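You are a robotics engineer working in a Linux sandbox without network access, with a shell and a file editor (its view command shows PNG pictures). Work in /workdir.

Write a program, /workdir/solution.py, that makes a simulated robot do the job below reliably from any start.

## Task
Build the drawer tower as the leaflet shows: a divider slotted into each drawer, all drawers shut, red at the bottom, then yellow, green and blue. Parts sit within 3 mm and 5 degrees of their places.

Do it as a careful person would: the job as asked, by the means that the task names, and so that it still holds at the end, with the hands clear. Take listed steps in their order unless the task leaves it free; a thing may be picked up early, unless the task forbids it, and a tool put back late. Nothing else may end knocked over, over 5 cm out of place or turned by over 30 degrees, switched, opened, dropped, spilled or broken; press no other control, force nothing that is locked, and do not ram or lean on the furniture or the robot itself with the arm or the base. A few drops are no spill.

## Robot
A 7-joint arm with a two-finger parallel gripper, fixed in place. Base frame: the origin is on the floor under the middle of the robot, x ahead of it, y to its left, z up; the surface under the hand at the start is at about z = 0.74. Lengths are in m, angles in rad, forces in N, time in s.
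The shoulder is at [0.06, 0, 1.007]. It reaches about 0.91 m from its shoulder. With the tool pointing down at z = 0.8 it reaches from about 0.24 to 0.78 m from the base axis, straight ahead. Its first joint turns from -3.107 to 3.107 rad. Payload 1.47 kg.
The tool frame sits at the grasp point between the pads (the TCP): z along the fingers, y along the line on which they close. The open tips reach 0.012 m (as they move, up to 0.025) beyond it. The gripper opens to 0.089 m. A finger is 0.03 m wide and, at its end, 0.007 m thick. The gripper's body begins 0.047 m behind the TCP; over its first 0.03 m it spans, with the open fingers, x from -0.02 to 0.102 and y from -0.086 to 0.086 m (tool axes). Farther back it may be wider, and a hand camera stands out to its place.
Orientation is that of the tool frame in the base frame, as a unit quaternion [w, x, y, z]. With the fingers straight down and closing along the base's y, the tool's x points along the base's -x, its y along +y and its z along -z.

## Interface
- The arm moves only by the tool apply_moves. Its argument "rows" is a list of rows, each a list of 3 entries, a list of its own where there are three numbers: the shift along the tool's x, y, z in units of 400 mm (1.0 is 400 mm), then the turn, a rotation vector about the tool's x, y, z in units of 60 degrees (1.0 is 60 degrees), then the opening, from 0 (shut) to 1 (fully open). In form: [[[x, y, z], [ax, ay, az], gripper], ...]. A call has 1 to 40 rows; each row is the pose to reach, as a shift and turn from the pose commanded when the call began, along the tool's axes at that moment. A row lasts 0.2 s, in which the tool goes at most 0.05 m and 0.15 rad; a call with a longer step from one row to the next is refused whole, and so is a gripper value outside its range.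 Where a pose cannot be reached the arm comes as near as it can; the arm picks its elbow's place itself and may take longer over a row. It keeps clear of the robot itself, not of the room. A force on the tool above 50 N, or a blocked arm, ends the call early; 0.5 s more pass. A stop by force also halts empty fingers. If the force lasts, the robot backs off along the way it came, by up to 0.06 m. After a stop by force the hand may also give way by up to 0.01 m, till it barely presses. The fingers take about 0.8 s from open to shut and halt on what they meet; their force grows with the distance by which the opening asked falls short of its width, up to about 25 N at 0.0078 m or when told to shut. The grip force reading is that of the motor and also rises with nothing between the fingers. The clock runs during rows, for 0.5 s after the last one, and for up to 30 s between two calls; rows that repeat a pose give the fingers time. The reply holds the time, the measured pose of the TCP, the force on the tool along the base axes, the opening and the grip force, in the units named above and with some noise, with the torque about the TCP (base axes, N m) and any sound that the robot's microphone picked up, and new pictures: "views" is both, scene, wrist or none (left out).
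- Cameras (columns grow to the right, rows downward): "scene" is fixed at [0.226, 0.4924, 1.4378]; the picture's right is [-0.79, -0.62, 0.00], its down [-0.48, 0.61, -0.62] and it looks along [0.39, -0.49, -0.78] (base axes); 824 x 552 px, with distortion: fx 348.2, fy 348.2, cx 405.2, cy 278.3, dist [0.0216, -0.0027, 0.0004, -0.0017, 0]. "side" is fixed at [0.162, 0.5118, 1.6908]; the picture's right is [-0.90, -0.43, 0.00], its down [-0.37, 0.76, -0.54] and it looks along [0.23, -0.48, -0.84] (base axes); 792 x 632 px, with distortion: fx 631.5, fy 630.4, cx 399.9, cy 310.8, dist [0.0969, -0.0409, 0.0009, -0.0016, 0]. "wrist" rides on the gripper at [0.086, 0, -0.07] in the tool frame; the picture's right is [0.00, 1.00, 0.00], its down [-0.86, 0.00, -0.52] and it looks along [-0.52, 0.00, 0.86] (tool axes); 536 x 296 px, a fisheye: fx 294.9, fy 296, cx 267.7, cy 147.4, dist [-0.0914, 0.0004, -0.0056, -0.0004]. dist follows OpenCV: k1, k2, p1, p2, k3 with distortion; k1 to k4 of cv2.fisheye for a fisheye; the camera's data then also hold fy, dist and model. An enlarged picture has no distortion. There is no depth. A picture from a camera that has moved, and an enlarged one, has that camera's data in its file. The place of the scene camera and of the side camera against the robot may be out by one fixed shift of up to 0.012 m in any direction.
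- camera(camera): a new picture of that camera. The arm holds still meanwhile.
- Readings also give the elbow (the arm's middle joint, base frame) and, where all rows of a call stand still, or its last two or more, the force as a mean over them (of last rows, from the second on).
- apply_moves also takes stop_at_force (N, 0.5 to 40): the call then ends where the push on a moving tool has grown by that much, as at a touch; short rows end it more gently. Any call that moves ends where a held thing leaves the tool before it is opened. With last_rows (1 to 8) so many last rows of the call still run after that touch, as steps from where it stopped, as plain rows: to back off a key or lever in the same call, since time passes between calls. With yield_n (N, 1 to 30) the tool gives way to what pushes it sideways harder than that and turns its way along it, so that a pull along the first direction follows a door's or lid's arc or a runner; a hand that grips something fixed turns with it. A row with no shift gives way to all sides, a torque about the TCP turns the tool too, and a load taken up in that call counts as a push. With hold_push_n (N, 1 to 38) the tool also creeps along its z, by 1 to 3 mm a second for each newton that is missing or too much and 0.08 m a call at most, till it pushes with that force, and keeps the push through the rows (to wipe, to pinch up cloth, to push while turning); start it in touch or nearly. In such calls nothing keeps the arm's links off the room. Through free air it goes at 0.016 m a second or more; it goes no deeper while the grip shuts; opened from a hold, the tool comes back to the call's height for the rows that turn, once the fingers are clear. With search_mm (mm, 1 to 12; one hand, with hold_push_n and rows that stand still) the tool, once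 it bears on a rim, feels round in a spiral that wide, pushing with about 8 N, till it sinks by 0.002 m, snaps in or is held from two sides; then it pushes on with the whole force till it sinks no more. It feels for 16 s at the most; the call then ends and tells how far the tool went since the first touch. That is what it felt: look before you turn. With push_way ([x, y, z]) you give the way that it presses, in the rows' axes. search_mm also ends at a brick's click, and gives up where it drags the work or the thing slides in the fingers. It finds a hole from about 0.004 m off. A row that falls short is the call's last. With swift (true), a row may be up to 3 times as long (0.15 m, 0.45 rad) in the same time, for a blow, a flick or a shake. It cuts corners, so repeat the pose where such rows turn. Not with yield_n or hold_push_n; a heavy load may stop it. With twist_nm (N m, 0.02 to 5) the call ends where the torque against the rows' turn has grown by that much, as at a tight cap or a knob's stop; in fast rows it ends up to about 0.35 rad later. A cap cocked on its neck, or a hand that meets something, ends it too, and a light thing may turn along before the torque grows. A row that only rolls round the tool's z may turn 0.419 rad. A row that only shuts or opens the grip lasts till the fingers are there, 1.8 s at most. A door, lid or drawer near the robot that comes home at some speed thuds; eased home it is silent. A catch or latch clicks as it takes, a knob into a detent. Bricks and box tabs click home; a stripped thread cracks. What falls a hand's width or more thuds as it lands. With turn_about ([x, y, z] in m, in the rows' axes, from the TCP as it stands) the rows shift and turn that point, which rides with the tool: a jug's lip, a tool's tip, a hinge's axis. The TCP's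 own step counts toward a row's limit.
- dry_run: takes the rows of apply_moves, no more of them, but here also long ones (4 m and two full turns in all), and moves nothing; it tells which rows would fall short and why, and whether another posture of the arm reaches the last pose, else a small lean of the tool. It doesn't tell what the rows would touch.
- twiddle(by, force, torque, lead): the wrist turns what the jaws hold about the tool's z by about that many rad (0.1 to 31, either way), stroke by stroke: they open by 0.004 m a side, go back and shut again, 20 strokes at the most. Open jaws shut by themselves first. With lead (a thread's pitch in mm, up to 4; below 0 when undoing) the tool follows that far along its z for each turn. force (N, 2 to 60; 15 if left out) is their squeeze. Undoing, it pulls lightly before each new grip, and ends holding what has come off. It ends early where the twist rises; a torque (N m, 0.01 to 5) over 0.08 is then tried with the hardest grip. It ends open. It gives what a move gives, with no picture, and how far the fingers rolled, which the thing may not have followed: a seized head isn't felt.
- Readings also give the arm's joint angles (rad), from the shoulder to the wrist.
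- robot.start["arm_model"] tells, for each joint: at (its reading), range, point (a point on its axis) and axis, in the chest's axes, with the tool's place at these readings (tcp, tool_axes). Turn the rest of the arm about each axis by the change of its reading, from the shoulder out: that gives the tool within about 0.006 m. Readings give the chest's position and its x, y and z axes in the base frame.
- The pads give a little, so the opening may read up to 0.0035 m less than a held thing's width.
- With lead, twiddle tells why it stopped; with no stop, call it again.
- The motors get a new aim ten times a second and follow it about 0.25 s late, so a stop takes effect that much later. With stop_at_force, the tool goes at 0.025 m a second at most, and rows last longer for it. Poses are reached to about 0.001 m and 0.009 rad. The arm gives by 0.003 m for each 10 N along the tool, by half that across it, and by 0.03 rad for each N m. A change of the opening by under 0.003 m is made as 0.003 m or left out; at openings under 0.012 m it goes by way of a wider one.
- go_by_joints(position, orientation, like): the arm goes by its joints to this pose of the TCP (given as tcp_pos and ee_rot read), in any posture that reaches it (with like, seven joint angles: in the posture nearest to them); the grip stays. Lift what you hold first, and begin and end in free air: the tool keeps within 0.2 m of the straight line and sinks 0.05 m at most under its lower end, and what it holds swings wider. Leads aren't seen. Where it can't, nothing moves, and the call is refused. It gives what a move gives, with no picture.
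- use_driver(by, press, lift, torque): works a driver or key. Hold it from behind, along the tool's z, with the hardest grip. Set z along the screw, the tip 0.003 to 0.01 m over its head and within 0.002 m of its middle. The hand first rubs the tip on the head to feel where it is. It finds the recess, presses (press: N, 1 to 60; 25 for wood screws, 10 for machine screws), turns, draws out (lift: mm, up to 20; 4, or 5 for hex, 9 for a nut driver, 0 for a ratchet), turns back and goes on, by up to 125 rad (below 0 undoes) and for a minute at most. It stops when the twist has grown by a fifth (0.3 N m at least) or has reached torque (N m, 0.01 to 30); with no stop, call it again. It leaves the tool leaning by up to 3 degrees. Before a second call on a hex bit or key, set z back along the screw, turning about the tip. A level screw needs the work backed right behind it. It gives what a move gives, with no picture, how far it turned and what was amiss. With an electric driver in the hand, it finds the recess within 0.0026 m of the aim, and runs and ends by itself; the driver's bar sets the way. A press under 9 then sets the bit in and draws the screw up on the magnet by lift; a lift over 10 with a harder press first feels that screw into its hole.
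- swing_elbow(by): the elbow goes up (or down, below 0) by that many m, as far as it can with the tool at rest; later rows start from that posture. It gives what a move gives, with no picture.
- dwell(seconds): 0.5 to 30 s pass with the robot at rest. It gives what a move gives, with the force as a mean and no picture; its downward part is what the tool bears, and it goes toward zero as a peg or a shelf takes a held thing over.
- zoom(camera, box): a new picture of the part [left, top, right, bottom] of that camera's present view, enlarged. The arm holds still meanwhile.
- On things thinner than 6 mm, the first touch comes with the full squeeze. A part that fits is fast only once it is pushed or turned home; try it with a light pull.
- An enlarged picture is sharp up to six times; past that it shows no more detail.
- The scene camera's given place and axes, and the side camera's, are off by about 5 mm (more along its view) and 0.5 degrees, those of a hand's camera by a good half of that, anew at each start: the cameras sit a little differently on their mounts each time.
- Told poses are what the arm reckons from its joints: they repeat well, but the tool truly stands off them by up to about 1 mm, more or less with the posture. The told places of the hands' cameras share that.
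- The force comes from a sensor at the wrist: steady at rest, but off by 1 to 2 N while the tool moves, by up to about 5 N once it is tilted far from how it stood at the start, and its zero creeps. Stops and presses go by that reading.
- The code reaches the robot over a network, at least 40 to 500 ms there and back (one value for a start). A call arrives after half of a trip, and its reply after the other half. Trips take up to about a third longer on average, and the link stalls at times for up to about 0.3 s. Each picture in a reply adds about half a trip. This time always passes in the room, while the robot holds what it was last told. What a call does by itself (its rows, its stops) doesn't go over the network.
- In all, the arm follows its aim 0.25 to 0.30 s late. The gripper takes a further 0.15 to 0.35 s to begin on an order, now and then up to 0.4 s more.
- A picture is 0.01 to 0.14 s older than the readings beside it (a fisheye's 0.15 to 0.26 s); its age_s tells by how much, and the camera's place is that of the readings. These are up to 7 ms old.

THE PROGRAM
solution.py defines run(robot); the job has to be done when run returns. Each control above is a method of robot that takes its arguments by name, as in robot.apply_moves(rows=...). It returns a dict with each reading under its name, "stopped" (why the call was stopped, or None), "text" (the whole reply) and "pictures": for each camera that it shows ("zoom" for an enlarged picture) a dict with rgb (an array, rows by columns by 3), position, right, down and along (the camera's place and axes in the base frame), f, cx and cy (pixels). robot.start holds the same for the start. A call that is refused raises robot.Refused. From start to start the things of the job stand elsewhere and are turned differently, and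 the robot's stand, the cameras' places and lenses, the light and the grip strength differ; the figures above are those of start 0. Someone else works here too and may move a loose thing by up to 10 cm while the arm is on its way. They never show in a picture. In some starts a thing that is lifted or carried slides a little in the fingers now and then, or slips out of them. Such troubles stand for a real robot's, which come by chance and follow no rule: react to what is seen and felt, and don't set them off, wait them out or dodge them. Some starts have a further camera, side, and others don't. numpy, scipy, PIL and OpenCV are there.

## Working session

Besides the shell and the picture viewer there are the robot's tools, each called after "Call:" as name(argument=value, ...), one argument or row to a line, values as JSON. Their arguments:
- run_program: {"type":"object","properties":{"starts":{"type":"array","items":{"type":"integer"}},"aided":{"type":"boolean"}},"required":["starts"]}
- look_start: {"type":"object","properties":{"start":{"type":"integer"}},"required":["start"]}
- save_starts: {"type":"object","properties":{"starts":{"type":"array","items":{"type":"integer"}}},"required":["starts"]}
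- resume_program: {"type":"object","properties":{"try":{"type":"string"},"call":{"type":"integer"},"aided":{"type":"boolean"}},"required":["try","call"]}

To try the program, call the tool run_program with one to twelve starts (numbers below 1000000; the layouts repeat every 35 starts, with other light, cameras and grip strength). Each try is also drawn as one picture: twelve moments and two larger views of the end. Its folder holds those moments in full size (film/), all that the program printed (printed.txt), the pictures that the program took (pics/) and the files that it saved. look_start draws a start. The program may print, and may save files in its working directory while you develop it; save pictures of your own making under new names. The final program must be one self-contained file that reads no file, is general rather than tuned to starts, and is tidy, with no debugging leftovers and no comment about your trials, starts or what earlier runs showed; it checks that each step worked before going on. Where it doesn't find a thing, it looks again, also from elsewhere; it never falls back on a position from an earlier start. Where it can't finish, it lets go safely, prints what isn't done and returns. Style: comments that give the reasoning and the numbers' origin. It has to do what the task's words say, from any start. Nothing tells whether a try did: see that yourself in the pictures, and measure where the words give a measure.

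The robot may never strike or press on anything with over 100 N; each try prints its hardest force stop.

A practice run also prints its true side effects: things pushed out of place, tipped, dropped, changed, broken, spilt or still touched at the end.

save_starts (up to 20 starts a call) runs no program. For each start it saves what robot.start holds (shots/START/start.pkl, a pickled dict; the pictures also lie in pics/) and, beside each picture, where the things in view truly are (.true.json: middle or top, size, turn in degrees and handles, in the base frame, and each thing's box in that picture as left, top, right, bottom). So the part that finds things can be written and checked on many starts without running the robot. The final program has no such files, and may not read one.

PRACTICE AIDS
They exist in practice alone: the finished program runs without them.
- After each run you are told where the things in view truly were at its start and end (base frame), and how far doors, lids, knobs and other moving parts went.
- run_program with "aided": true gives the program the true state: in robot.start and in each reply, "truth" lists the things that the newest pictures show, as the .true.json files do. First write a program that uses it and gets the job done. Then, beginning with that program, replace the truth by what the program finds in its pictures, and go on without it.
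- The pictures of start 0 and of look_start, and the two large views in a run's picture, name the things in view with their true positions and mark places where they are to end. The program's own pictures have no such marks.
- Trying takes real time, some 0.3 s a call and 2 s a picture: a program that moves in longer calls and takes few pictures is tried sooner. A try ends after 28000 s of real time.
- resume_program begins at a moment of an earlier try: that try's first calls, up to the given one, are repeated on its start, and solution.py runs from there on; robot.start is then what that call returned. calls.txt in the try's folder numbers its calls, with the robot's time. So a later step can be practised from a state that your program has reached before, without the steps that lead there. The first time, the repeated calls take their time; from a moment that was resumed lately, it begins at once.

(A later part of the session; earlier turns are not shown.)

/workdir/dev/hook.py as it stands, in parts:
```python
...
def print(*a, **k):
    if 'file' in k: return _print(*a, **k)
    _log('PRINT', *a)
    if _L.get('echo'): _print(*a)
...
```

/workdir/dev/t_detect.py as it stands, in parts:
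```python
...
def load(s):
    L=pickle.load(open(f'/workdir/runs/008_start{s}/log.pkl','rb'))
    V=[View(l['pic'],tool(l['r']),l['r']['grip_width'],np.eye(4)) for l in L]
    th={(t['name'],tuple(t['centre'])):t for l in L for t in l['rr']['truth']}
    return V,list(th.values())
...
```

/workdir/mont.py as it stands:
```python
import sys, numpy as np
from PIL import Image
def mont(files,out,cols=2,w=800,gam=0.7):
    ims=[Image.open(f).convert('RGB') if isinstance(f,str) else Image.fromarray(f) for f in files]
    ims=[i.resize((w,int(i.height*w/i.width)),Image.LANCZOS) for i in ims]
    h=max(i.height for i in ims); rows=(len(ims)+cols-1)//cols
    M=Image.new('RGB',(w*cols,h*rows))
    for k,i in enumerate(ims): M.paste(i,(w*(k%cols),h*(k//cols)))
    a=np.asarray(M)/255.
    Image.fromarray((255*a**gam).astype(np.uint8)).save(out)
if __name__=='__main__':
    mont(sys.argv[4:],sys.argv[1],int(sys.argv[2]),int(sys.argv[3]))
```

```bash
cd /workdir && cat dev/src/50_job.py dev/hook.py dev/lib.py dev/ov.py
```

```text
# ---------------------------------------------------------------- the job

STEPS = [name for colour in ('red', 'yellow', 'green', 'blue')
         for name in ('frame', colour + ' drawer', 'divider')] + ['cover']

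# The survey goes out along an arc with the camera looking straight down (it is set 0.54 rad to the
# fingers), high over the leaflet, and back along an inner arc for what the fingers hid.
STATIONS = ([from_polar(azimuth, 0.51, 1.14, lean=0.54) for azimuth in (-0.8, -0.4, 0, 0.4, 0.8)]
            + [from_polar(azimuth, 0.37, 1.06, spin, lean=0.25) for azimuth, spin in ((0.7, 0.6), (0, 0), (-0.7, -0.6))])

# The room that the hand needs round the tower, most of it in front; no part is parked there.
TOWER_YARD = Solid([[-85, 85, -135, 85, 0, 50]])

# Where to try next, in mm sideways, when a part lands on an edge instead of going in.
NUDGES = [(0, 0), (0, 0), (0.7, 0), (-0.7, 0), (0, 0), (1.4, 0), (-1.4, 0), (0, 1.2), (0, -1.2),
          (2.1, 0), (-2.1, 0), (2.8, 0), (-2.8, 0)]


class Job:
    def __init__(self, robot):
        self.arm = Arm(robot)
        self.leaflet = None
        self.tower = []                  # the plate, and the parts built onto it
        self.loose = []                  # the parts on the table, and the dividers' block
        self.slots = BLOCK_SLOTS         # the slots that still hold a divider
        self.load = None                 # the part in the hand, posed in the tool frame
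        self.grip = None
        self.ground = None

    # -- what is where

    def things(self, *but):
        return [thing for thing in [self.leaflet, *self.tower, *self.loose] if thing and thing not in but]

    @property
    def to_do(self):
        return STEPS[max(0, len(self.tower) - 1):]

    @property
    def block(self):
        return next((thing for thing in self.loose if thing.name == 'block'), None)

    def goal(self, name):
        wanted = (DRAWER,) if name == 'divider' else (FRAME, PLATE)
        return Goal(name, [thing for thing in self.tower if thing.shape in wanted][-1])

    def wanted(self):
        shapes = {'frame': FRAME, 'cover': COVER}
        return ([(name, shapes.get(name, DRAWER)) for name in self.to_do if name != 'divider']
                + [('block', block_with(self.slots))] + ([] if self.tower else [('plate', PLATE)]))

    def sweep(self, stations):
        views = []
        for T in stations:
            self.travel(T)
            views.append(self.arm.look())
        return views

    def first_survey(self):
        arm = self.arm
        arm.grip(FULL_OPENING)
        arm.line(raised(arm.aim, max(0, 1.12 - arm.aim[2, 3])), 0.04)
        arm.unwind(STATIONS[0])
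        views = self.sweep(STATIONS)
        self.leaflet = find_leaflet(views)
        self.loose = find_parts(views, self.wanted(), [self.leaflet])
        arm.mount_error = calibrate(views, self.loose, arm.mount_error)

        # Close views from all sides settle the camera's place for the distance it will work at.
        part = min(self.loose, key=lambda thing: norm(thing.middle[:2] - [0.48, 0]))
        azimuth, radius = polar(pose(part.middle))[:2]
        close = [from_polar(azimuth, radius, z, spin) for spin, z in ((-2.2, 0.9), (-0.75, 0.86), (0.75, 0.9), (2.2, 0.86))]
        close = self.sweep([T for T in close if Posture(T).strain < np.inf
                            and clearance(T, FULL_OPENING, self.things()) > 0.02])
        self.loose = find_parts(views, self.wanted(), [self.leaflet])
        arm.mount_error = calibrate(views + close, self.loose, arm.mount_error)
        self.ground = ground_under(self.loose)

    def survey(self):
        """Looks over the whole table again, since something is not where it was."""
        self.arm.grip(FULL_OPENING)
        stations = STATIONS if polar(self.arm.aim)[0] < 0 else STATIONS[4::-1] + STATIONS[:4:-1]
        views = self.sweep(stations)
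        if len(self.tower) == 1:
            self.tower = []
        self.loose = find_parts(views, self.wanted(), [self.leaflet, *self.tower])

    def choose_front(self):
        """The plate is the same either way round; the front goes where drawers are easiest to put in."""
        plate = next((thing for thing in self.loose if thing.name == 'plate'), None)
        if plate is None:
            raise Trouble('the foot plate is not to be seen')
        self.loose.remove(plate)

        def trouble_with(T):
            goals = [Goal('drawer', Thing('frame', FRAME, raised(T, z * MM))) for z in (12, 132)]
            return (sum(goal.best([self.leaflet])[0] for goal in goals)
                    + 0.3 * min(1, goals[0].best(self.things())[0]))

        plate.T = min((plate.T, plate.T @ flat(0, 0, 0, np.pi)), key=trouble_with)
        self.tower = [plate]

    # -- moving about

    def travel(self, T, *but):
        route = find_route(self.arm.aim, T, self.arm.opening, self.things(*but), self.load)
        if route is None:
            raise Trouble('no clear way for the arm')
        self.arm.go(route)

    def holds(self):
        return self.load is not None and abs(self.arm.width - self.grip.width) < 1.5 * MM

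    def look_at(self, *things):
        return self.arm.look(np.vstack([apply(thing.T, thing.shape.hull * 1.1) for thing in things]))

    def held(self):
        """The part in the hand, posed in the base frame."""
        return Thing(self.load.name, self.load.shape, self.arm.tool @ self.load.T)

    def measure_load(self, view):
        """The pads fix the part across themselves; along them it may have slid or turned."""
        if not self.holds():
            raise Trouble(f'the {self.load.name} is no longer between the fingers')
        if self.load.shape is DIVIDER:
            return
        for slack in (1, 4):
            part, tool = self.held(), self.arm.tool
            basis = freedoms(np.array([2 * slack, 0.7, 2 * slack]) * MM, [0.015, 0.04 * slack, 0.015],
                             tool[:3, :3], part.middle - apply(tool, 0.014 * UP))
            fit = Fit(part.shape, part.T, [view], basis, self.things())
            if fit.match > 0.45:
                self.load.T = inv(tool) @ fit.T
                return
        raise Trouble(f'the {self.load.name} does not look as it should in the fingers')

    # -- picking and putting down

    def candidates(self, name):
        """The parts of that name, each with the other things that are in its way."""
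        if name != 'divider':
            return [(part, self.things(part)) for part in self.loose if part.name == name]
        block = self.block
        return [(Thing(name, DIVIDER, block.T @ pose((0, y * MM, 4 * MM))),
                 self.things(block) + [Thing('block', block_with(tuple(s for s in self.slots if s != y)), block.T)])
                for y in (self.slots if block else ())]

    def pick(self, part, grip):
        arm = self.arm
        seen = self.block if part.shape is DIVIDER else part
        within = inv(seen.T) @ part.T
        arm.grip(grip.opening)
        self.travel(hover_over(part.T @ grip.T, grip.opening))
        view = self.look_at(seen)
        fit = either_way(seen.shape, seen.T, [view], on_level(4 * MM, 0.04), self.things(seen))
        if fit.match < 0.4 or gap(fit.T, seen.T)[1] > 1:
            raise Trouble(f'the {seen.name} is not where it was')
        seen.T = fit.T
        part.T = seen.T @ within
        at = part.T @ grip.T
        arm.line(raised(at, part.shape.size[2]))
        if not arm.feel(at, 5):
            arm.line(hover_over(at, grip.opening))
            raise Trouble(f'the fingers met something on their way to the {part.name}')
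        arm.grip(0)
        self.load, self.grip = Thing(part.name, part.shape, inv(arm.tool) @ part.T), grip
        if not self.holds():
            self.let_go()
            raise Trouble(f'the fingers did not close on the {part.name}')
        self.load.T[1, 3] = inv(grip.T)[1, 3]          # closing has centred it between the pads
        if part.shape is DIVIDER:
            self.slots = tuple(y for y in self.slots if abs(y * MM - within[1, 3]) > MM)
            seen.shape = block_with(self.slots)
        else:
            self.loose.remove(part)
        arm.go(straight(at, raised(at, 0.012), 0.004) + straight(raised(at, 0.012), raised(at, CARRY), 0.015))
        self.measure_load(self.look_at(self.held()))

    def let_go(self):
        self.arm.grip(self.grip.opening)
        self.load = None
        self.arm.line(raised(self.arm.aim, 0.045), 0.01)

    def park(self, place):
        """Stands the part in the hand on the table."""
        self.travel(raised(place, CARRY) @ inv(self.load.T))
        self.measure_load(self.look_at(self.held()))
        at = place @ inv(self.load.T)
        self.arm.line(raised(at, 0.05))
        self.arm.feel(raised(at, -MM), 3)
        part = self.held()
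        if part.T[2, 3] > TABLE + 4 * MM:
            self.arm.line(raised(at, CARRY))
            raise Trouble(f'something stands where the {part.name} was to be put down')
        self.loose.append(Thing(part.name, part.shape, flat(*part.T[:2, 3], TABLE, yaw_of(part.T))))
        self.let_go()

    def shift(self, part, goal=None, away_from=None):
        """Moves a part to a free place, from which it is easy to take to its goal if it has one."""
        things = self.things(part)
        keep_out = [Thing('', TOWER_YARD, thing.T) for thing in (self.tower[0], away_from)] if away_from else []
        holds = list(itertools.islice(usable_grips(part, things), 5))
        way = plan_parking(part, holds, things, keep_out, self.ground, goal)[1]
        if way is not None:
            self.pick(part, way[0])
            self.park(way[1])
        return way is not None

    def fetch(self, goal):
        """Gets the next part into the hand, by way of the table where need be; gives its seat."""
        for _ in range(5):
            plans = []
            for part, things in self.candidates(goal.name):
                cost, way = plan_direct(part.T, goal, things)
                # Parts near the tower go first, which makes room there.
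                plans.append((cost + 2 * norm(part.middle - apply(self.tower[0].T, np.array([0, -0.1, 0]))),
                              cost, part, way))
            if not plans:
                raise Trouble(f'no {goal.name} is to be seen')
            _, cost, part, way = min(plans, key=lambda plan: plan[0])
            least, ideal = goal.best([self.leaflet, *self.tower])
            if ideal is None:
                break
            if cost > least + 0.55 and part.shape is not DIVIDER and self.shift(part, goal):
                continue
            if way is not None:
                self.pick(part, way[0])
                return way[1]
            if not self.make_room(part, goal, *ideal):
                break
        raise Trouble(f'no way to take the {goal.name} to the tower')

    def make_room(self, part, goal, grip, seat):
        """Moves aside a loose part that is in the hand's way, at the tower or at this part."""
        needs = [(stops(seat, grip, goal.rise), grip)]
        needs += [(stops(part.T, hold, CARRY), hold)
                  for _, hold in itertools.islice(usable_grips(part, [self.leaflet, *self.tower]), 3)]
        return any(self.shift(other, away_from=part)
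                   for poses, hold in needs for other in list(self.loose)
                   if other not in (part, self.block) and not roomy(poses, hold.opening, [other]))

    # -- building in

    def measure_both(self, goal):
        """Measures the part in the hand and its base in one picture, so that most errors cancel."""
        base = goal.base
        view = self.look_at(self.held(), base)
        self.measure_load(view)
        fit = Fit(base.shape, base.T, [view], on_level(1.5 * MM, 0.012), self.things(base) + [self.held()])
        if fit.match > 0.4 and fit.seen > 0.08:
            base.T = fit.T
        return fit

    def build_in(self, goal, seat):
        arm = self.arm
        within = inv(goal.base.T) @ seat

        def tool_at(height, aside=(0, 0)):
            return goal.base.T @ pose((aside[0] * MM, aside[1] * MM, height)) @ within @ inv(self.load.T)

        self.travel(tool_at(goal.rise))
        self.measure_both(goal)
        for aside in NUDGES:
            arm.settle(tool_at(goal.mouth + 4 * MM, aside))
            if aside == (0, 0):
                self.measure_both(goal)
                arm.settle(tool_at(goal.mouth + 3 * MM))
            arm.feel(tool_at(-MM, aside), 3)
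            if not self.holds():
                raise Trouble(f'the {goal.name} is no longer between the fingers')
            if arm.tool[2, 3] < tool_at(1.5 * MM)[2, 3]:
                break
        else:
            arm.line(tool_at(goal.rise))
            raise Trouble(f'the {goal.name} does not go into its place')
        self.measure_both(goal)
        if goal.out:
            arm.settle(tool_at(0.3 * MM))
            arm.feel(tool_at(0.3 * MM, (0, goal.out / MM - 0.4)), 3)
        part = self.held()
        self.let_go()
        part.T = goal.home
        fit = Fit(part.shape, part.T, [self.look_at(part)], freedoms([2 * MM] * 3, [0.03] * 3), self.things())
        print(goal.name, round(fit.match, 2), np.round((inv(goal.home) @ fit.T)[:3, 3] / MM, 1), np.round(turn_of(inv(goal.home) @ fit.T) * 1e3))
        self.tower.append(part)

    def recover(self):
        self.arm.grip(0.03)
        self.load = None
        self.arm.line(raised(self.arm.aim, 0.05))
        self.survey()

    def build(self):
        self.first_survey()
        troubles = 0
        while self.to_do and troubles < 3:
            try:
                if not self.tower:
                    self.choose_front()
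                goal = self.goal(self.to_do[0])
                self.build_in(goal, self.fetch(goal))
            except Trouble as trouble:
                print('Trouble:', trouble)
                troubles += 1
                self.recover()
        self.travel(STATIONS[6])


def run(robot):
    Job(robot).build()


# ======== DEV HOOK ========
import pickle as _pk, time as _tm, traceback as _tb, sys as _sys
np.set_printoptions(suppress=True, linewidth=200, precision=1)
_L = dict(f=None, views=[], n=0, calls=0, job=None)
def _log(*a):
    print(*a, file=_L['f'], flush=True)
def _d(A, B):
    D = inv(A) @ B
    return np.r_[D[:3, 3], turn_of(D)] * 1e3
_print = print
def print(*a, **k):
    if 'file' in k: return _print(*a, **k)
    _log('PRINT', *a)
    if _L.get('echo'): _print(*a)
_follow = Arm.follow
def _f(self, poses, **o):
    T = poses[-1]; ok = _follow(self, poses, **o); r = self.reading
    _log(f"  t={r['clock']:.0f} {_sys._getframe(1).f_code.co_name}/{_sys._getframe(2).f_code.co_name} n={len(poses)} z={r['tcp_pos'][2]:.4f} err", np.r_[self.tool[:3,3]-T[:3,3], turn_of(self.tool@inv(T))]*1e3, 'F', r['ft_force'], 'w', r['grip_width'], 'j3 %.2f j6 %.2f j7 %.2f'%tuple(r['joint angles'][i] for i in (2,5,6)), (r['stopped'] or '')[:90], r.get('sound') or '')
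    return ok
Arm.follow = _f
_look = Arm.look
def _lk(self, points=None):
    v = _look(self, points); v.id = _L['n']; _L['n'] += 1; v.fits = []; j = _L['job']
    v.rec = dict(id=v.id, jpg=cv2.imencode('.png', v.rgb)[1], f=v.f, centre=v.centre, told=v.told, tool=v.tool, width=self.width, M=self.mount_error, fits=v.fits,
                 things=[(t.name, t.shape.boxes, t.T.copy()) for t in j.things()], load=j.load and (j.load.name, j.load.T.copy()), by=_sys._getframe(2).f_code.co_name)
    _L['views'].append(v.rec); return v
Arm.look = _lk
_fit = Fit.__init__
def _ft(self, shape, T, views, basis, *a, **k):
    _fit(self, shape, T, views, basis, *a, **k); fr = _sys._getframe(1); st = []
    while fr: st.append(fr.f_code.co_name); fr = fr.f_back
    if not {'find_parts', 'calibrate', 'find_leaflet', 'find_fallen'} & set(st):
        nm = {id(FRAME): 'frame', id(DRAWER): 'drawer', id(DIVIDER): 'divider', id(COVER): 'cover', id(PLATE): 'plate'}.get(id(shape), 'block')
        _log(f"    fit v{[v.id for v in views]} {[s for s in st[1:] if s[0]!='<' and s!='either_way'][0]} {nm} m={self.match:.2f} seen={self.seen:.2f} f={views[-1].f:.0f} d", _d(T, self.T))
        for v in views: v.fits.append((nm, shape.boxes, T, self.T, self.match))
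Fit.__init__ = _ft
def _wrap(name):
    fn = getattr(Job, name)
    def w(self, *a, **k):
        _log('>', name, *[getattr(x, 'name', '') for x in a], *[('grip', x.T[:3,3]*1e3, round(polar(x.T)[5],2)) for x in a if isinstance(x, Grip)], f'cpu {_tm.process_time():.0f}')
        r = fn(self, *a, **k)
        if 'survey' in name: _log('  M', _d(np.eye(4), self.arm.mount_error), [(t.name, np.round(t.middle[:2]*1e3,1).tolist(), round(float(np.degrees(yaw_of(t.T))),1)) for t in self.things()])
        return r
    setattr(Job, name, w)
for _n in ('first_survey', 'survey', 'pick', 'park', 'build_in', 'recover', 'make_room', 'shift'):
    if hasattr(Job, _n): _wrap(_n)
_init = Job.__init__
def _i(self, robot): _L['job'] = self; _init(self, robot)
Job.__init__ = _i
_run = run
def run(robot):
    _L.update(f=open('log.txt', 'w'), views=[], n=0)
    try: _run(robot)
    except Exception: _log(_tb.format_exc()); _print(_tb.format_exc()[-600:])
    finally:
        _pk.dump(_L['views'], open('views.pkl', 'wb')); j = _L['job']; _log('END', len(j.tower), 'clock', j.arm.reading['clock'], f'cpu {_tm.process_time():.0f}')
import sys,pickle,time,glob,json
sys.path.insert(0,'/workdir'); sys.path.insert(0,'/workdir/dev')
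exec(compile(''.join(open(f).read() for f in sorted(glob.glob('/workdir/dev/src/*.py'))),'/workdir/solution.py','exec'))
np.set_printoptions(suppress=True,linewidth=170,precision=2)
from lib import *
from mont import mont
def mkview(r,M=None):
    rgb=cv2.imdecode(r['jpg'],1); t=r['told']
    v=View(dict(rgb=rgb,f=r['f'],cx=r['centre'][0],cy=r['centre'][1],right=t[:3,0],down=t[:3,1],along=t[:3,2],position=t[:3,3]),r['tool'],r['width'],r['M'] if M is None else M); return v
def draw(r,up=2,raw=False):
    v=mkview(r); im=(255*(v.rgb/255.)**.6).astype(np.uint8); im=cv2.resize(im,None,fx=up,fy=up,interpolation=cv2.INTER_CUBIC)
    last={}
    for f in r['fits']:
        if f[0] not in last or f[4]>last[f[0]][4]: last[f[0]]=f
    ths=[Thing(n,Shape(b,[0],pitch=1.5*MM),T) for n,b,T0,T,m in last.values()]
    for t,c in zip([] if raw else ths,[(255,0,255),(0,255,255),(255,255,0)]):
        P=apply(t.T,t.shape.points); s=v.shows(P,ths)
        for u in (v.project(P[s])+.5)*up-.5: cv2.circle(im,tuple(np.rint(u*8).astype(int)),6,c,-1,cv2.LINE_AA,3)
    cv2.putText(im,f"{r['id']} {r['by']}",(5,25),0,.9,(255,255,255),2)
    return im
if __name__=='__main__':
    V=pickle.load(open(glob.glob(f'/workdir/runs/{sys.argv[1]}')[0]+'/views.pkl','rb')); ids=sys.argv[2:]
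    mont([draw(V[int(i.rstrip('r'))],raw=i.endswith('r')) for i in ids],'/workdir/m1.png',2 if len(ids)<=4 else 3,900 if len(ids)<=4 else 600,1)
```

```bash
cd /workdir && ls runs/010_start1 && cut -c1-220 runs/010_start1/log.txt | sed -n 1,75p
```

```text
calls.txt
film
film.png
log.txt
pics
printed.txt
solution.py
views.pkl
> first_survey cpu 0
  t=1 grip/first_survey n=2 z=0.9793 err [ 0.   0.2 -0.1 -0.   0.  -0. ] F [0.1, -0.1, 0.0] w 0.0888 j3 -1.10 j6 1.37 j7 -2.58  
  t=3 go/line n=5 z=1.1204 err [-0.2 -0.1  0.4 -0.   0.  -0. ] F [-0.2, -0.2, 0.3] w 0.0888 j3 -0.94 j6 1.70 j7 -2.65  
  t=8 go/travel n=2 z=1.1398 err [ 0.1 -0.5 -0.2  0.7  4.   2.9] F [-0.1, -0.3, 0.6] w 0.0888 j3 -0.04 j6 0.84 j7 0.01  
  t=10 go/travel n=9 z=1.1396 err [ 0.4 -0.1 -0.4  0.5  1.  -0.9] F [0.5, -0.3, 0.8] w 0.0888 j3 0.13 j6 0.84 j7 -0.04  
  t=13 go/travel n=9 z=1.1400 err [ 0.5 -0.   0.  -3.9  1.5 -1.1] F [0.9, 0.6, 0.8] w 0.0888 j3 0.32 j6 0.84 j7 -0.11  
  t=16 go/travel n=9 z=1.1398 err [-0.1 -0.2 -0.2  0.5 -1.3 -0.7] F [1.1, 0.3, 0.6] w 0.0888 j3 0.46 j6 0.85 j7 -0.17  
  t=18 go/travel n=9 z=1.1404 err [-0.  -0.1  0.4  2.3 -2.2  3.8] F [0.7, 0.7, 0.4] w 0.0888 j3 0.63 j6 0.88 j7 -0.25  
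  t=22 go/travel n=11 z=1.0598 err [ 0.4 -0.2 -0.2 -0.9  0.3 -3.7] F [0.6, 0.5, 0.7] w 0.0888 j3 0.30 j6 1.21 j7 -0.91  
  t=25 go/travel n=14 z=1.0600 err [ 0.4 -0.3  0.   4.  -0.7  0.5] F [0.4, 0.4, 0.3] w 0.0888 j3 0.25 j6 1.11 j7 -0.16  
  t=29 go/travel n=14 z=1.0605 err [ 0.2  0.1  0.5  1.3 -2.5  4.1] F [0.4, -0.1, 0.4] w 0.0888 j3 0.21 j6 1.15 j7 0.62  
  t=46 go/travel n=17 z=0.8999 err [-0.4 -0.2 -0.1  0.2 -4.5 -0.4] F [0.5, 0.0, 0.3] w 0.0888 j3 0.78 j6 0.90 j7 2.03  
  t=50 go/travel n=19 z=0.8599 err [ 0.1  0.2 -0.1 -0.7 -1.9  1.9] F [-0.1, 0.0, 0.6] w 0.0888 j3 0.66 j6 0.76 j7 0.67  
  t=55 go/travel n=19 z=0.8999 err [-0.4 -0.  -0.1  0.8 -1.8 -2.1] F [0.4, 0.3, 0.1] w 0.0888 j3 0.56 j6 0.89 j7 -0.86  
  t=60 go/travel n=19 z=0.8601 err [ 0.3 -0.3  0.1 -1.8  0.9  0.5] F [0.3, -0.1, 0.0] w 0.0888 j3 0.45 j6 0.76 j7 -2.25  
  M [-0.2  3.  -8.2  1.2 -0.2 -3.8] [('leaflet', [810.7, 139.2], -90.2), ('cover', [707.9, -265.8], 3.2), ('frame', [528.8, 169.6], -95.0), ('yellow drawer', [356.7, -124.6], -93.1), ('frame', [363.5, 361.4], 42.2), ('fr
> pick frame  ('grip', array([45.6,  0. , 42.5]), np.float64(-0.0)) cpu 24
  t=72 grip/pick n=2 z=0.8601 err [ 0.3 -0.3  0.1 -1.8  0.9  0.5] F [0.5, -0.1, 0.0] w 0.0178 j3 0.45 j6 0.76 j7 -2.25  
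  t=78 go/travel n=25 z=0.8346 err [ 0.1  0.1 -0.2  2.2  3.9  2.1] F [0.6, 0.3, -0.2] w 0.0178 j3 0.41 j6 0.75 j7 0.45  
    fit v[12] pick frame m=0.50 seen=0.65 f=482 d [ 0.7 -0.2  0.   0.   0.  -0.4]
    fit v[12] pick frame m=0.44 seen=0.65 f=482 d [-0.7  0.2 -0.   0.   0.  -1. ]
  t=79 go/line n=2 z=0.8229 err [-0.3  0.2  0.4  2.3  5.9  2.5] F [0.3, -0.2, 0.5] w 0.0178 j3 0.40 j6 0.72 j7 0.46  
  t=82 feel/pick n=11 z=0.7828 err [ 0.5 -0.7  0.3  2.2  3.9  2.5] F [0.6, 0.2, -0.1] w 0.0178 j3 0.36 j6 0.62 j7 0.49  
  t=84 grip/pick n=2 z=0.7827 err [ 0.5 -0.7  0.2  2.2  3.9  2.5] F [0.4, 0.3, -0.2] w 0.003 j3 0.36 j6 0.62 j7 0.49  
  t=86 go/pick n=9 z=0.8510 err [-0.2 -0.3  0.5  0.3  6.   2.5] F [0.4, 0.0, -0.6] w 0.003 j3 0.40 j6 0.80 j7 0.43  
    fit v[13] pick frame m=0.58 seen=0.42 f=204 d [ 0.4 -0.2 -0.4  2.8 -6.   2.9]
> build_in frame  cpu 24
  t=93 go/travel n=30 z=0.8172 err [ 0.2 -0.1  0.4  0.   4.1 -1.8] F [0.4, -0.2, -0.5] w 0.003 j3 0.23 j6 0.59 j7 2.31  
    fit v[14] measure_both frame m=0.72 seen=0.42 f=191 d [-0.7 -0.3  0.6 -4.2 -2.   2.1]
    fit v[14] build_in plate m=0.58 seen=0.31 f=191 d [-0.2 -1.4  0.   0.   0.  -3.3]
  t=94 go/line n=2 z=0.8051 err [-0.3 -0.  -0.   2.8  2.3  3.6] F [0.5, 0.1, -0.8] w 0.003 j3 0.23 j6 0.55 j7 2.33  
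  t=96 go/settle n=4 z=0.8049 err [ 0.1 -0.1 -0.2  2.8  2.3 -0.9] F [0.4, 0.3, -0.5] w 0.003 j3 0.23 j6 0.54 j7 2.33  
    fit v[15] measure_both frame m=0.73 seen=0.42 f=195 d [-0.  -0.1 -0.3 -1.  -2.3 -0.1]
    fit v[15] build_in plate m=0.62 seen=0.40 f=195 d [-0.5 -0.1  0.   0.   0.  -2. ]
  t=97 go/line n=2 z=0.8047 err [-0.2 -0.1  0.4 -2.2 -0.   0.9] F [0.3, 0.2, -0.2] w 0.003 j3 0.23 j6 0.54 j7 2.35  
  t=98 feel/build_in n=3 z=0.8014 err [ 0.3 -0.2  8.1 -1.3 -1.8  1. ] F [0.1, -0.4, 0.2] w 0.003 j3 0.23 j6 0.53 j7 2.35 stopped in row 3: the force on the tool changed by as much as was asked; the commanded pos 
  t=100 go/line n=2 z=0.8054 err [-0.1 -0.2  0.1 -2.2 -0.   0.9] F [0.2, 0.0, -0.6] w 0.003 j3 0.23 j6 0.54 j7 2.34  
    fit v[16] measure_both frame m=0.73 seen=0.41 f=195 d [-0.  -0.1  0.3 -0.1 -0.2 -0.5]
    fit v[16] build_in plate m=0.46 seen=0.41 f=195 d [-2.  -0.1  0.   0.   0.   1.2]
  t=101 go/line n=2 z=0.8043 err [-0.3  0.4  0.3 -2.   0.1 -0.7] F [0.2, 0.1, -0.5] w 0.003 j3 0.23 j6 0.54 j7 2.35  
  t=102 feel/build_in n=3 z=0.8019 err [ 0.3 -0.4  8.9 -1.1 -1.7 -0.7] F [0.0, 0.2, 0.6] w 0.003 j3 0.23 j6 0.53 j7 2.34 stopped in row 3: the force on the tool changed by as much as was asked; the commanded pos 
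  t=103 go/line n=2 z=0.8046 err [-0.5  0.9 -0.4 -2.   0.1 -0.7] F [0.3, -0.1, -0.2] w 0.003 j3 0.23 j6 0.54 j7 2.35  
  t=104 feel/build_in n=3 z=0.8019 err [-0.   0.6  8.9 -1.1 -1.7 -0.7] F [0.3, -0.1, -0.4] w 0.003 j3 0.23 j6 0.53 j7 2.35 stopped in row 3: the force on the tool changed by as much as was asked; the commanded pos 
  t=105 go/line n=2 z=0.8054 err [-0.4 -0.4  0.4 -2.   0.1 -0.7] F [0.4, -0.1, -0.5] w 0.003 j3 0.23 j6 0.54 j7 2.34  
  t=107 feel/build_in n=3 z=0.8019 err [-0.2  0.2  8.9 -1.1 -1.7 -0.7] F [0.5, 0.2, 0.2] w 0.003 j3 0.23 j6 0.53 j7 2.35 stopped in row 3: the force on the tool changed by as much as was asked; the commanded pos 
  t=108 go/line n=2 z=0.8047 err [ 0.1 -0.1 -0.3 -2.   0.1 -0.7] F [0.4, 0.0, -0.5] w 0.003 j3 0.23 j6 0.54 j7 2.34  
    fit v[17] measure_both frame m=0.71 seen=0.42 f=195 d [ 0.   0.3 -0.1 -1.2  0.3 -0.4]
    fit v[17] build_in plate m=0.47 seen=0.40 f=195 d [-1.4  0.   0.   0.   0.   0.7]
  t=109 go/line n=2 z=0.8046 err [-0.5 -0.6  0.5 -1.3 -0.9 -1.8] F [0.6, -0.1, -0.7] w 0.003 j3 0.23 j6 0.54 j7 2.34  
  t=110 feel/build_in n=3 z=0.8018 err [-0.1 -0.4  8.7 -1.3 -0.9 -1.8] F [0.2, 0.0, 0.4] w 0.003 j3 0.23 j6 0.53 j7 2.34 stopped in row 3: the force on the tool changed by as much as was asked; the commanded pos 
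  t=111 go/line n=2 z=0.8047 err [-0.6  0.7 -0.4 -1.3 -0.9 -1.8] F [0.3, -0.3, -0.8] w 0.003 j3 0.23 j6 0.54 j7 2.35  
  t=112 feel/build_in n=4 z=0.8020 err [ 0.1  0.5  8.9 -0.3 -2.7 -1.8] F [0.3, -0.3, 0.5] w 0.003 j3 0.23 j6 0.53 j7 2.35 stopped in row 3: the force on the tool changed by as much as was asked; the commanded pos 
  t=114 go/line n=2 z=0.8047 err [-0.4 -0.3 -0.4 -1.3 -0.9 -1.8] F [0.3, 0.3, -0.2] w 0.003 j3 0.23 j6 0.54 j7 2.34  
  t=115 feel/build_in n=4 z=0.8021 err [ 0.1 -0.2  9.  -1.3 -0.9 -1.8] F [0.5, 0.3, 0.2] w 0.003 j3 0.23 j6 0.53 j7 2.34 stopped in row 3: the force on the tool changed by as much as was asked; the commanded pos 
  t=116 go/line n=2 z=0.8048 err [-0.6  0.1 -0.3 -1.3 -0.9 -1.8] F [0.3, 0.2, -0.6] w 0.003 j3 0.23 j6 0.54 j7 2.34  
  t=117 feel/build_in n=4 z=0.8019 err [-0.4  0.   8.8 -1.3 -0.9 -1.8] F [0.0, 0.0, 0.7] w 0.003 j3 0.23 j6 0.53 j7 2.34 stopped in row 3: the force on the tool changed by as much as was asked; the commanded pos 
  t=118 go/line n=2 z=0.8048 err [-0.5 -0.  -0.3 -1.3 -0.9 -1.8] F [0.4, -0.2, -0.3] w 0.003 j3 0.23 j6 0.54 j7 2.35  
  t=119 feel/build_in n=4 z=0.8018 err [ 0.1 -0.   8.7 -1.3 -0.9 -1.8] F [0.1, -0.2, 0.7] w 0.003 j3 0.23 j6 0.53 j7 2.35 stopped in row 3: the force on the tool changed by as much as was asked; the commanded pos 
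  t=120 go/line n=2 z=0.8045 err [-0.5  0.6 -0.6 -1.3 -0.9 -1.8] F [0.5, -0.3, -0.7] w 0.003 j3 0.23 j6 0.54 j7 2.35  
  t=122 feel/build_in n=4 z=0.8014 err [-0.5 -0.2  8.3 -1.3 -0.9 -1.8] F [0.5, -0.1, -0.6] w 0.003 j3 0.23 j6 0.53 j7 2.35 stopped in row 3: the force on the tool changed by as much as was asked; the commanded pos 
  t=123 go/line n=2 z=0.8057 err [ 0.   1.   0.6 -1.3 -0.9 -1.8] F [0.3, 0.1, -0.9] w 0.003 j3 0.23 j6 0.55 j7 2.34  
  t=124 feel/build_in n=4 z=0.8020 err [ 0.5  1.1  8.9 -1.3 -0.9 -1.8] F [0.0, 0.0, 0.7] w 0.003 j3 0.23 j6 0.53 j7 2.35 stopped in row 3: the force on the tool changed by as much as was asked; the commanded pos 
  t=125 go/line n=2 z=0.8048 err [-0.7 -0.  -0.3 -1.3 -0.9 -1.8] F [0.6, 0.3, -0.7] w 0.003 j3 0.23 j6 0.54 j7 2.34  
  t=126 feel/build_in n=4 z=0.8016 err [-0.3 -0.3  8.5 -1.3 -0.9 -1.8] F [0.4, 0.0, -0.6] w 0.003 j3 0.23 j6 0.53 j7 2.35 stopped in row 3: the force on the tool changed by as much as was asked; the commanded pos 
  t=127 go/line n=2 z=0.8045 err [-0.4 -0.3 -0.6 -1.3 -0.9 -1.8] F [0.4, -0.2, -0.8] w 0.003 j3 0.22 j6 0.54 j7 2.34  
  t=129 feel/build_in n=4 z=0.8018 err [ 0.1 -0.2  8.7 -1.3 -0.9 -1.8] F [0.7, 0.0, 1.1] w 0.003 j3 0.22 j6 0.53 j7 2.34 stopped in row 3: the force on the tool changed by as much as was asked; the commanded pos 
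  t=130 go/line n=2 z=0.8163 err [-0.8  0.3  0.2 -1.3 -0.9 -1.8] F [0.4, -0.3, -0.7] w 0.003 j3 0.23 j6 0.58 j7 2.33  
PRINT Trouble: the frame does not go into its place
> recover cpu 25
  t=131 grip/recover n=2 z=0.8162 err [-0.9  0.3  0.1 -1.3 -0.9 -1.8] F [0.5, 0.2, -0.1] w 0.03 j3 0.23 j6 0.58 j7 2.33  
  t=133 go/line n=4 z=0.8658 err [-0.7  0.2 -0.3 -1.3 -0.9 -1.8] F [0.4, -0.2, -0.1] w 0.03 j3 0.22 j6 0.76 j7 2.30  
> survey cpu 25
  t=135 grip/survey n=2 z=0.8658 err [-0.6  0.2 -0.3 -1.3 -0.9 -1.8] F [0.3, 0.0, -0.3] w 0.0888 j3 0.22 j6 0.76 j7 2.30  
  t=144 go/travel n=37 z=1.1397 err [-0.4  0.1 -0.3  1.5  0.2 -4.3] F [1.0, 0.5, 0.1] w 0.0888 j3 0.22 j6 0.84 j7 -0.07  
  t=146 go/travel n=9 z=1.1394 err [-0.   0.1 -0.6 -2.4  0.6  0.4] F [1.1, 0.3, 0.5] w 0.0888 j3 0.05 j6 0.84 j7 -0.02  
```

```bash
cd /workdir && grep -n "feel/build_in\|measure\|  M " runs/010_start3/log.txt | cut -c1-220 | head -20; echo; grep -n "feel/\|measure\|  M " runs/009_start0/log.txt | cut -c1-200 | head -40
```

```text
16:  M [-1.5 -0.1 -4.1 -5.7 -0.3 -1.8] [('leaflet', [821.1, 27.1], -103.3), ('cover', [675.8, -409.1], 165.6), ('frame', [513.0, 183.6], -113.3), ('yellow drawer', [349.4, -94.1], -51.1), ('frame', [336.4, 153.8], -132.3
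29:    fit v[14] measure_both frame m=0.72 seen=0.45 f=191 d [ -0.2   0.8  -3.4 -21.7  -4.5   5.2]
35:    fit v[15] measure_both frame m=0.74 seen=0.46 f=190 d [-0.3  0.2  0.1 -1.3 -0.6 -1.9]
39:  t=118 feel/build_in n=3 z=0.8045 err [-0.1 -0.9  7.2  2.6  1.8 -2.5] F [-0.9, 0.0, -0.2] w 0.0027 j3 0.58 j6 0.66 j7 2.64 stopped in row 3: the force on the tool changed by as much as was asked; the commanded pos 
41:    fit v[16] measure_both frame m=0.75 seen=0.45 f=189 d [ 0.4 -0.3  0.1 -1.   0.1  0.8]
45:  t=124 feel/build_in n=3 z=0.8050 err [-0.2  0.2  7.8 -1.2  1.4  0.9] F [-0.4, 0.1, 0.3] w 0.0027 j3 0.58 j6 0.66 j7 2.64 stopped in row 3: the force on the tool changed by as much as was asked; the commanded pos 
47:  t=127 feel/build_in n=4 z=0.8052 err [ 0.4 -0.3  8.  -0.4 -0.4  0.9] F [-0.3, -0.3, 0.3] w 0.0027 j3 0.57 j6 0.66 j7 2.64 stopped in row 3: the force on the tool changed by as much as was asked; the commanded pos 
49:  t=130 feel/build_in n=4 z=0.8054 err [-0.2  0.8  8.2 -1.2  1.4  0.9] F [-0.6, -0.2, 0.3] w 0.0027 j3 0.57 j6 0.66 j7 2.63 stopped in row 3: the force on the tool changed by as much as was asked; the commanded pos 
51:    fit v[17] measure_both frame m=0.76 seen=0.46 f=190 d [-0.2  0.  -0.2 -0.8 -0.8  0.7]
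54:  t=135 feel/build_in n=3 z=0.8056 err [-0.1  0.3  8.2  0.7 -0.4  1. ] F [-0.2, 0.0, 0.0] w 0.0027 j3 0.57 j6 0.66 j7 2.63 stopped in row 3: the force on the tool changed by as much as was asked; the commanded pos 
56:  t=138 feel/build_in n=4 z=0.8044 err [-0.5 -0.3  7.  -0.1  1.4  1. ] F [-0.4, -0.3, -0.7] w 0.0027 j3 0.56 j6 0.65 j7 2.63 stopped in row 4: the force on the tool changed by as much as was asked; the commanded pos 
58:  t=140 feel/build_in n=4 z=0.8059 err [ 0.8  0.5  8.5  0.7 -0.4  1. ] F [-0.1, 0.0, -0.1] w 0.0027 j3 0.56 j6 0.66 j7 2.63 stopped in row 3: the force on the tool changed by as much as was asked; the commanded pos 
60:  t=143 feel/build_in n=4 z=0.8059 err [ 0.2 -0.5  8.5 -0.1  1.4  1. ] F [0.0, 0.2, 0.0] w 0.0027 j3 0.56 j6 0.66 j7 2.62 stopped in row 3: the force on the tool changed by as much as was asked; the commanded pos 
62:  t=146 feel/build_in n=4 z=0.8058 err [-0.3  0.   8.4  0.7 -0.4 -0.9] F [0.0, 0.0, -0.3] w 0.0027 j3 0.56 j6 0.66 j7 2.63 stopped in row 3: the force on the tool changed by as much as was asked; the commanded pos 
64:  t=149 feel/build_in n=4 z=0.8051 err [ 0.  -0.3  7.7  0.7 -0.4 -0.9] F [0.0, -0.1, -1.0] w 0.0027 j3 0.55 j6 0.65 j7 2.63 stopped in row 4: the force on the tool changed by as much as was asked; the commanded pos 
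66:  t=152 feel/build_in n=4 z=0.8060 err [ 0.1 -0.   8.6  0.7 -0.4 -0.9] F [0.0, 0.2, 0.2] w 0.0027 j3 0.55 j6 0.66 j7 2.62 stopped in row 3: the force on the tool changed by as much as was asked; the commanded pos 
68:  t=155 feel/build_in n=4 z=0.8051 err [-0.3  0.1  7.7 -0.1  1.4 -0.9] F [0.0, 0.0, -0.6] w 0.0027 j3 0.55 j6 0.65 j7 2.63 stopped in row 3: the force on the tool changed by as much as was asked; the commanded pos 
70:  t=158 feel/build_in n=3 z=0.8059 err [0.  1.  8.5 2.5 0.4 1. ] F [0.3, 0.2, -0.6] w 0.0027 j3 0.54 j6 0.66 j7 2.62 stopped in row 3: the force on the tool changed by as much as was asked; the commanded pos 
86:  M [-1.5 -0.1 -4.1 -5.7 -0.3 -1.8] [('leaflet', [821.1, 27.1], -103.3), ('cover', [675.7, -409.0], 165.6), ('yellow drawer', [349.4, -93.8], -51.1), ('frame', [529.7, 364.5], 22.6), ('frame', [336.5, 154.1], -132.3),
101:  M [-1.5 -0.1 -4.1 -5.7 -0.3 -1.8] [('leaflet', [821.1, 27.1], -103.3), ('cover', [675.8, -408.9], 165.6), ('frame', [529.7, 364.6], 22.7), ('yellow drawer', [349.5, -93.9], -51.1), ('frame', [336.5, 154.2], -132.3)

16:  M [ 0.4  0.5  0.6 -1.2  0.9 -1.3] [('leaflet', [889.6, -52.6], -88.3), ('frame', [430.0, 34.3], 141.9), ('frame', [429.2, 178.0], -89.5), ('yellow drawer', [424.7, -121.2], -86.7), ('frame', [606
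23:  t=95 feel/pick n=10 z=0.7820 err [-0.1  0.  -0.5 -0.  -0.   2.6] F [-0.2, 0.1, 0.3] w 0.0181 j3 0.31 j6 0.52 j7 2.32  
29:    fit v[14] measure_both frame m=0.67 seen=0.44 f=191 d [ 1.  -0.3  0.5  3.8  0.6 -0.6]
32:    fit v[15] measure_both frame m=0.68 seen=0.44 f=193 d [ 0.5  0.2  0.1 -2.  -0.4  0.6]
36:  t=119 feel/build_in n=3 z=0.7940 err [ 0.6 -0.9  1.5 -0.5  4.  -1.2] F [0.4, -0.5, 0.4] w 0.0028 j3 0.54 j6 0.68 j7 -1.68 stopped in row 3: the force on the tool changed by as much as was asked; 
37:    fit v[16] measure_both frame m=0.69 seen=0.43 f=194 d [-0.2 -0.3  0.   0.3  0.4 -0.1]
49:  t=132 feel/pick n=9 z=0.7720 err [-0.3  0.5  0.1  1.5 -0.5 -1. ] F [-0.5, -0.1, 0.5] w 0.0379 j3 0.29 j6 0.92 j7 -2.20  
55:    fit v[20] measure_both drawer m=0.57 seen=0.44 f=211 d [ 0.3  0.3 -0.7 -4.4  3.5 -1. ]
58:    fit v[21] measure_both drawer m=0.56 seen=0.44 f=211 d [-0.1 -0.2 -0.2 -3.9 -0.8  0.1]
61:  t=146 feel/build_in n=11 z=0.7875 err [-0.4  0.9  0.9 -0.4  0.2 -1.1] F [0.0, -0.4, 0.6] w 0.0239 j3 0.40 j6 0.74 j7 -1.63 stopped in row 11: the force on the tool changed by as much as was asked
62:    fit v[22] measure_both drawer m=0.61 seen=0.43 f=211 d [ 0.4 -0.2  0.3  2.5 -0.7 -1.1]
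65:  t=149 feel/build_in n=3 z=0.7875 err [-0.3 -0.  -0.3  1.  -1.3 -1.9] F [-0.2, -0.8, 0.3] w 0.0239 j3 0.40 j6 0.74 j7 -1.61  
75:  t=162 feel/pick n=8 z=0.7821 err [-0.2  0.1 -0.3  1.3  4.3  5.6] F [-0.2, 0.0, 0.3] w 0.0127 j3 0.25 j6 0.70 j7 -2.24  
85:  t=178 feel/build_in n=9 z=0.7955 err [-0.1  0.1  0.6  1.4  0.9 -1.5] F [0.2, -0.1, 0.6] w 0.0024 j3 0.31 j6 0.75 j7 -0.17 stopped in row 9: the force on the tool changed by as much as was asked; 
97:  t=191 feel/pick n=11 z=0.7823 err [ 0.2 -0.5 -0.2 -0.   2.8 -2.9] F [-0.1, 0.0, 0.3] w 0.0181 j3 0.48 j6 0.99 j7 -0.96  
103:    fit v[32] measure_both frame m=0.59 seen=0.43 f=191 d [ 0.  -0.3  0.6 -3.2 -0.   0.6]
106:    fit v[33] measure_both frame m=0.62 seen=0.43 f=193 d [ 0.2  0.5  0.3  2.  -4.2  1.1]
109:  t=203 feel/build_in n=3 z=0.8344 err [ 0.9  0.1  1.7 -0.7  0.4  3.4] F [0.5, 0.3, 0.8] w 0.0028 j3 0.61 j6 0.96 j7 -1.60 stopped in row 3: the force on the tool changed by as much as was asked; 
110:    fit v[34] measure_both frame m=0.56 seen=0.44 f=194 d [ 0.  -0.1 -0.2 -0.3 -3.3 -2.6]
122:  t=218 feel/pick n=9 z=0.7724 err [-1.4 -0.1  0.5  0.4 -1.8  2.2] F [-0.2, 0.1, 0.5] w 0.0379 j3 0.33 j6 0.60 j7 -0.33  
128:    fit v[38] measure_both drawer m=0.59 seen=0.44 f=211 d [-0.2 -1.5  0.2  1.5  0.9  0.5]
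131:    fit v[39] measure_both drawer m=0.60 seen=0.44 f=211 d [-0.3 -0.1  0.1 -0.2 -0.3 -0.2]
134:  t=234 feel/build_in n=11 z=0.8270 err [-0.8 -0.1  0.9 -0.1  3.  -0. ] F [0.0, -0.1, 1.8] w 0.0239 j3 0.54 j6 0.85 j7 -1.63  
135:    fit v[40] measure_both drawer m=0.58 seen=0.42 f=211 d [ 0.1 -0.3  0.2 -0.7 -2.5 -0.4]
138:  t=237 feel/build_in n=3 z=0.8272 err [-0.7 -0.3 -0.   0.3  0.4 -0.5] F [0.4, -0.2, 0.3] w 0.0239 j3 0.54 j6 0.84 j7 -1.61  
149:  t=251 feel/pick n=8 z=0.7827 err [-1.3 -0.5  0.3 -5.7  2.7  4.4] F [0.0, 0.0, 0.3] w 0.0127 j3 0.37 j6 0.66 j7 -2.24  
158:  t=268 feel/build_in n=9 z=0.8363 err [-1.  -0.3  0.8 -2.1  1.5  2. ] F [0.1, 0.3, 2.1] w 0.0024 j3 0.47 j6 0.86 j7 -0.14  
170:  t=280 feel/pick n=11 z=0.7821 err [-1.  -0.1 -0.4  4.   0.  -0.3] F [-0.1, 0.1, 0.1] w 0.0181 j3 0.55 j6 0.50 j7 0.43  
176:    fit v[50] measure_both frame m=0.60 seen=0.43 f=190 d [ 0.  -1.2  1.   1.   3.  -5.1]
179:    fit v[51] measure_both frame m=0.62 seen=0.43 f=195 d [-0.4  0.  -0.5 -2.7 -0.3  2.9]
183:  t=297 feel/build_in n=3 z=0.8743 err [-0.6  0.5  1.1 -0.3 -3.3 -0.7] F [1.0, 0.5, 0.1] w 0.0028 j3 0.59 j6 1.03 j7 -1.64 stopped in row 3: the force on the tool changed by as much as was asked; 
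184:    fit v[52] measure_both frame m=0.53 seen=0.44 f=196 d [ 0.  -0.3  0.2 -0.5  0.8 -1.7]
196:  t=312 feel/pick n=9 z=0.7727 err [-0.2 -0.6  0.5 -2.  -0.  -1.6] F [-0.1, 0.3, 0.4] w 0.0379 j3 0.25 j6 0.63 j7 -0.10  
202:    fit v[56] measure_both drawer m=0.64 seen=0.46 f=211 d [-0.3 -1.6 -0.3 -4.8  7.5 -2.6]
206:    fit v[57] measure_both drawer m=0.64 seen=0.46 f=211 d [-0.3 -0.   0.6  1.3 -0.3  0.3]
209:  t=329 feel/build_in n=11 z=0.9049 err [-0.3 -0.8 38.2 -0.2  1.3  2.4] F [-0.2, 0.2, 0.5] w 0.0239 j3 0.55 j6 1.06 j7 -1.85 stopped in row 3: the force on the tool changed by as much as was asked
211:    fit v[58] measure_both drawer m=0.63 seen=0.46 f=211 d [ 0.2 -0.1 -0.3  1.2  1.2 -2.1]
214:  t=334 feel/build_in n=11 z=0.8677 err [0.1 0.3 0.5 0.4 2.9 0.2] F [0.4, 0.2, 1.1] w 0.0239 j3 0.53 j6 0.98 j7 -1.83  
215:    fit v[59] measure_both drawer m=0.63 seen=0.46 f=211 d [-0.1 -0.3  0.1  0.3 -1.7 -0. ]
218:  t=337 feel/build_in n=3 z=0.8680 err [-0.3 -0.1 -0.4 -1.4  0.9  2.9] F [-0.1, -0.3, -0.3] w 0.0239 j3 0.53 j6 0.97 j7 -1.82  
```

```bash
cd /workdir && ls shots/1 shots/1/pics; python3 - <<'E'
import json,glob
for s in (1,3,0):
    seen={}
    for f in glob.glob(f'shots/{s}/pics/*.true.json'):
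        d=json.load(open(f))
        for t in (d if isinstance(d,list) else d.get('things',d)):
            seen[t['name']]=t
    for k,t in seen.items():
        if 'plate' in k or 'frame' in k: print(s,{a:b for a,b in t.items() if a!='box'})
E
grep -m1 "  M " runs/010_start1/log.txt; grep -m1 "  M " runs/010_start3/log.txt; cd dev && OMP_NUM_THREADS=1 python3 ov.py 010_start1 14 15 15r 17r
```

```text
shots/1:
pics
start.pkl

shots/1/pics:
000_scene.json
000_scene.png
000_scene.true.json
000_side.json
000_side.png
000_side.true.json
000_wrist.json
000_wrist.png
000_wrist.true.json
1 {'name': 'weighted foot plate', 'centre': [0.451, 0.024, 0.749], 'size': [0.102, 0.126, 0.019], 'yaw': -36.0, 'tilt': 0, 'foot_top_z': [0.74, 0.759]}
1 {'name': 'tier frame', 'centre': [0.546, 0.357, 0.763], 'size': [0.094, 0.118, 0.047], 'yaw': -7.0, 'tilt': 0, 'foot_top_z': [0.74, 0.787]}
3 {'name': 'weighted foot plate', 'centre': [0.535, 0.025, 0.749], 'size': [0.102, 0.126, 0.019], 'yaw': -43.0, 'tilt': 0, 'foot_top_z': [0.74, 0.759]}
3 {'name': 'tier frame', 'centre': [0.531, 0.365, 0.763], 'size': [0.094, 0.118, 0.047], 'yaw': 23.0, 'tilt': 0, 'foot_top_z': [0.74, 0.787]}
0 {'name': 'weighted foot plate', 'centre': [0.597, 0.064, 0.749], 'size': [0.102, 0.126, 0.019], 'yaw': -155.0, 'tilt': 0, 'foot_top_z': [0.74, 0.759]}
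0 {'name': 'tier frame', 'centre': [0.459, 0.416, 0.763], 'size': [0.094, 0.118, 0.047], 'yaw': -66.0, 'tilt': 0, 'foot_top_z': [0.74, 0.787]}
  M [-0.2  3.  -8.2  1.2 -0.2 -3.8] [('leaflet', [810.7, 139.2], -90.2), ('cover', [707.9, -265.8], 3.2), ('frame', [528.8, 169.6], -95.0), ('yellow drawer', [356.7, -124.6], -93.1), ('frame', [363.5, 361.4], 42.2), ('frame', [546.4, 357.0], -7.4), ('frame', [349.6, 184.6], -78.0), ('red drawer', [545.1, -238.8], -89.3), ('blue drawer', [361.5, -243.5], -91.3), ('green drawer', [549.7, -126.2], -90.3), ('block', [413.7, -376.1], 99.2), ('plate', [451.2, 23.7], 144.1)]
  M [-1.5 -0.1 -4.1 -5.7 -0.3 -1.8] [('leaflet', [821.1, 27.1], -103.3), ('cover', [675.8, -409.1], 165.6), ('frame', [513.0, 183.6], -113.3), ('yellow drawer', [349.4, -94.1], -51.1), ('frame', [336.4, 153.8], -132.3), ('frame', [529.8, 364.5], 22.6), ('frame', [353.0, 437.9], -149.8), ('block', [383.1, -378.0], 79.6), ('red drawer', [574.5, -265.8], -78.5), ('blue drawer', [401.0, -241.6], -92.3), ('green drawer', [528.9, -134.1], -89.6), ('plate', [534.0, 23.6], 137.5)]
```

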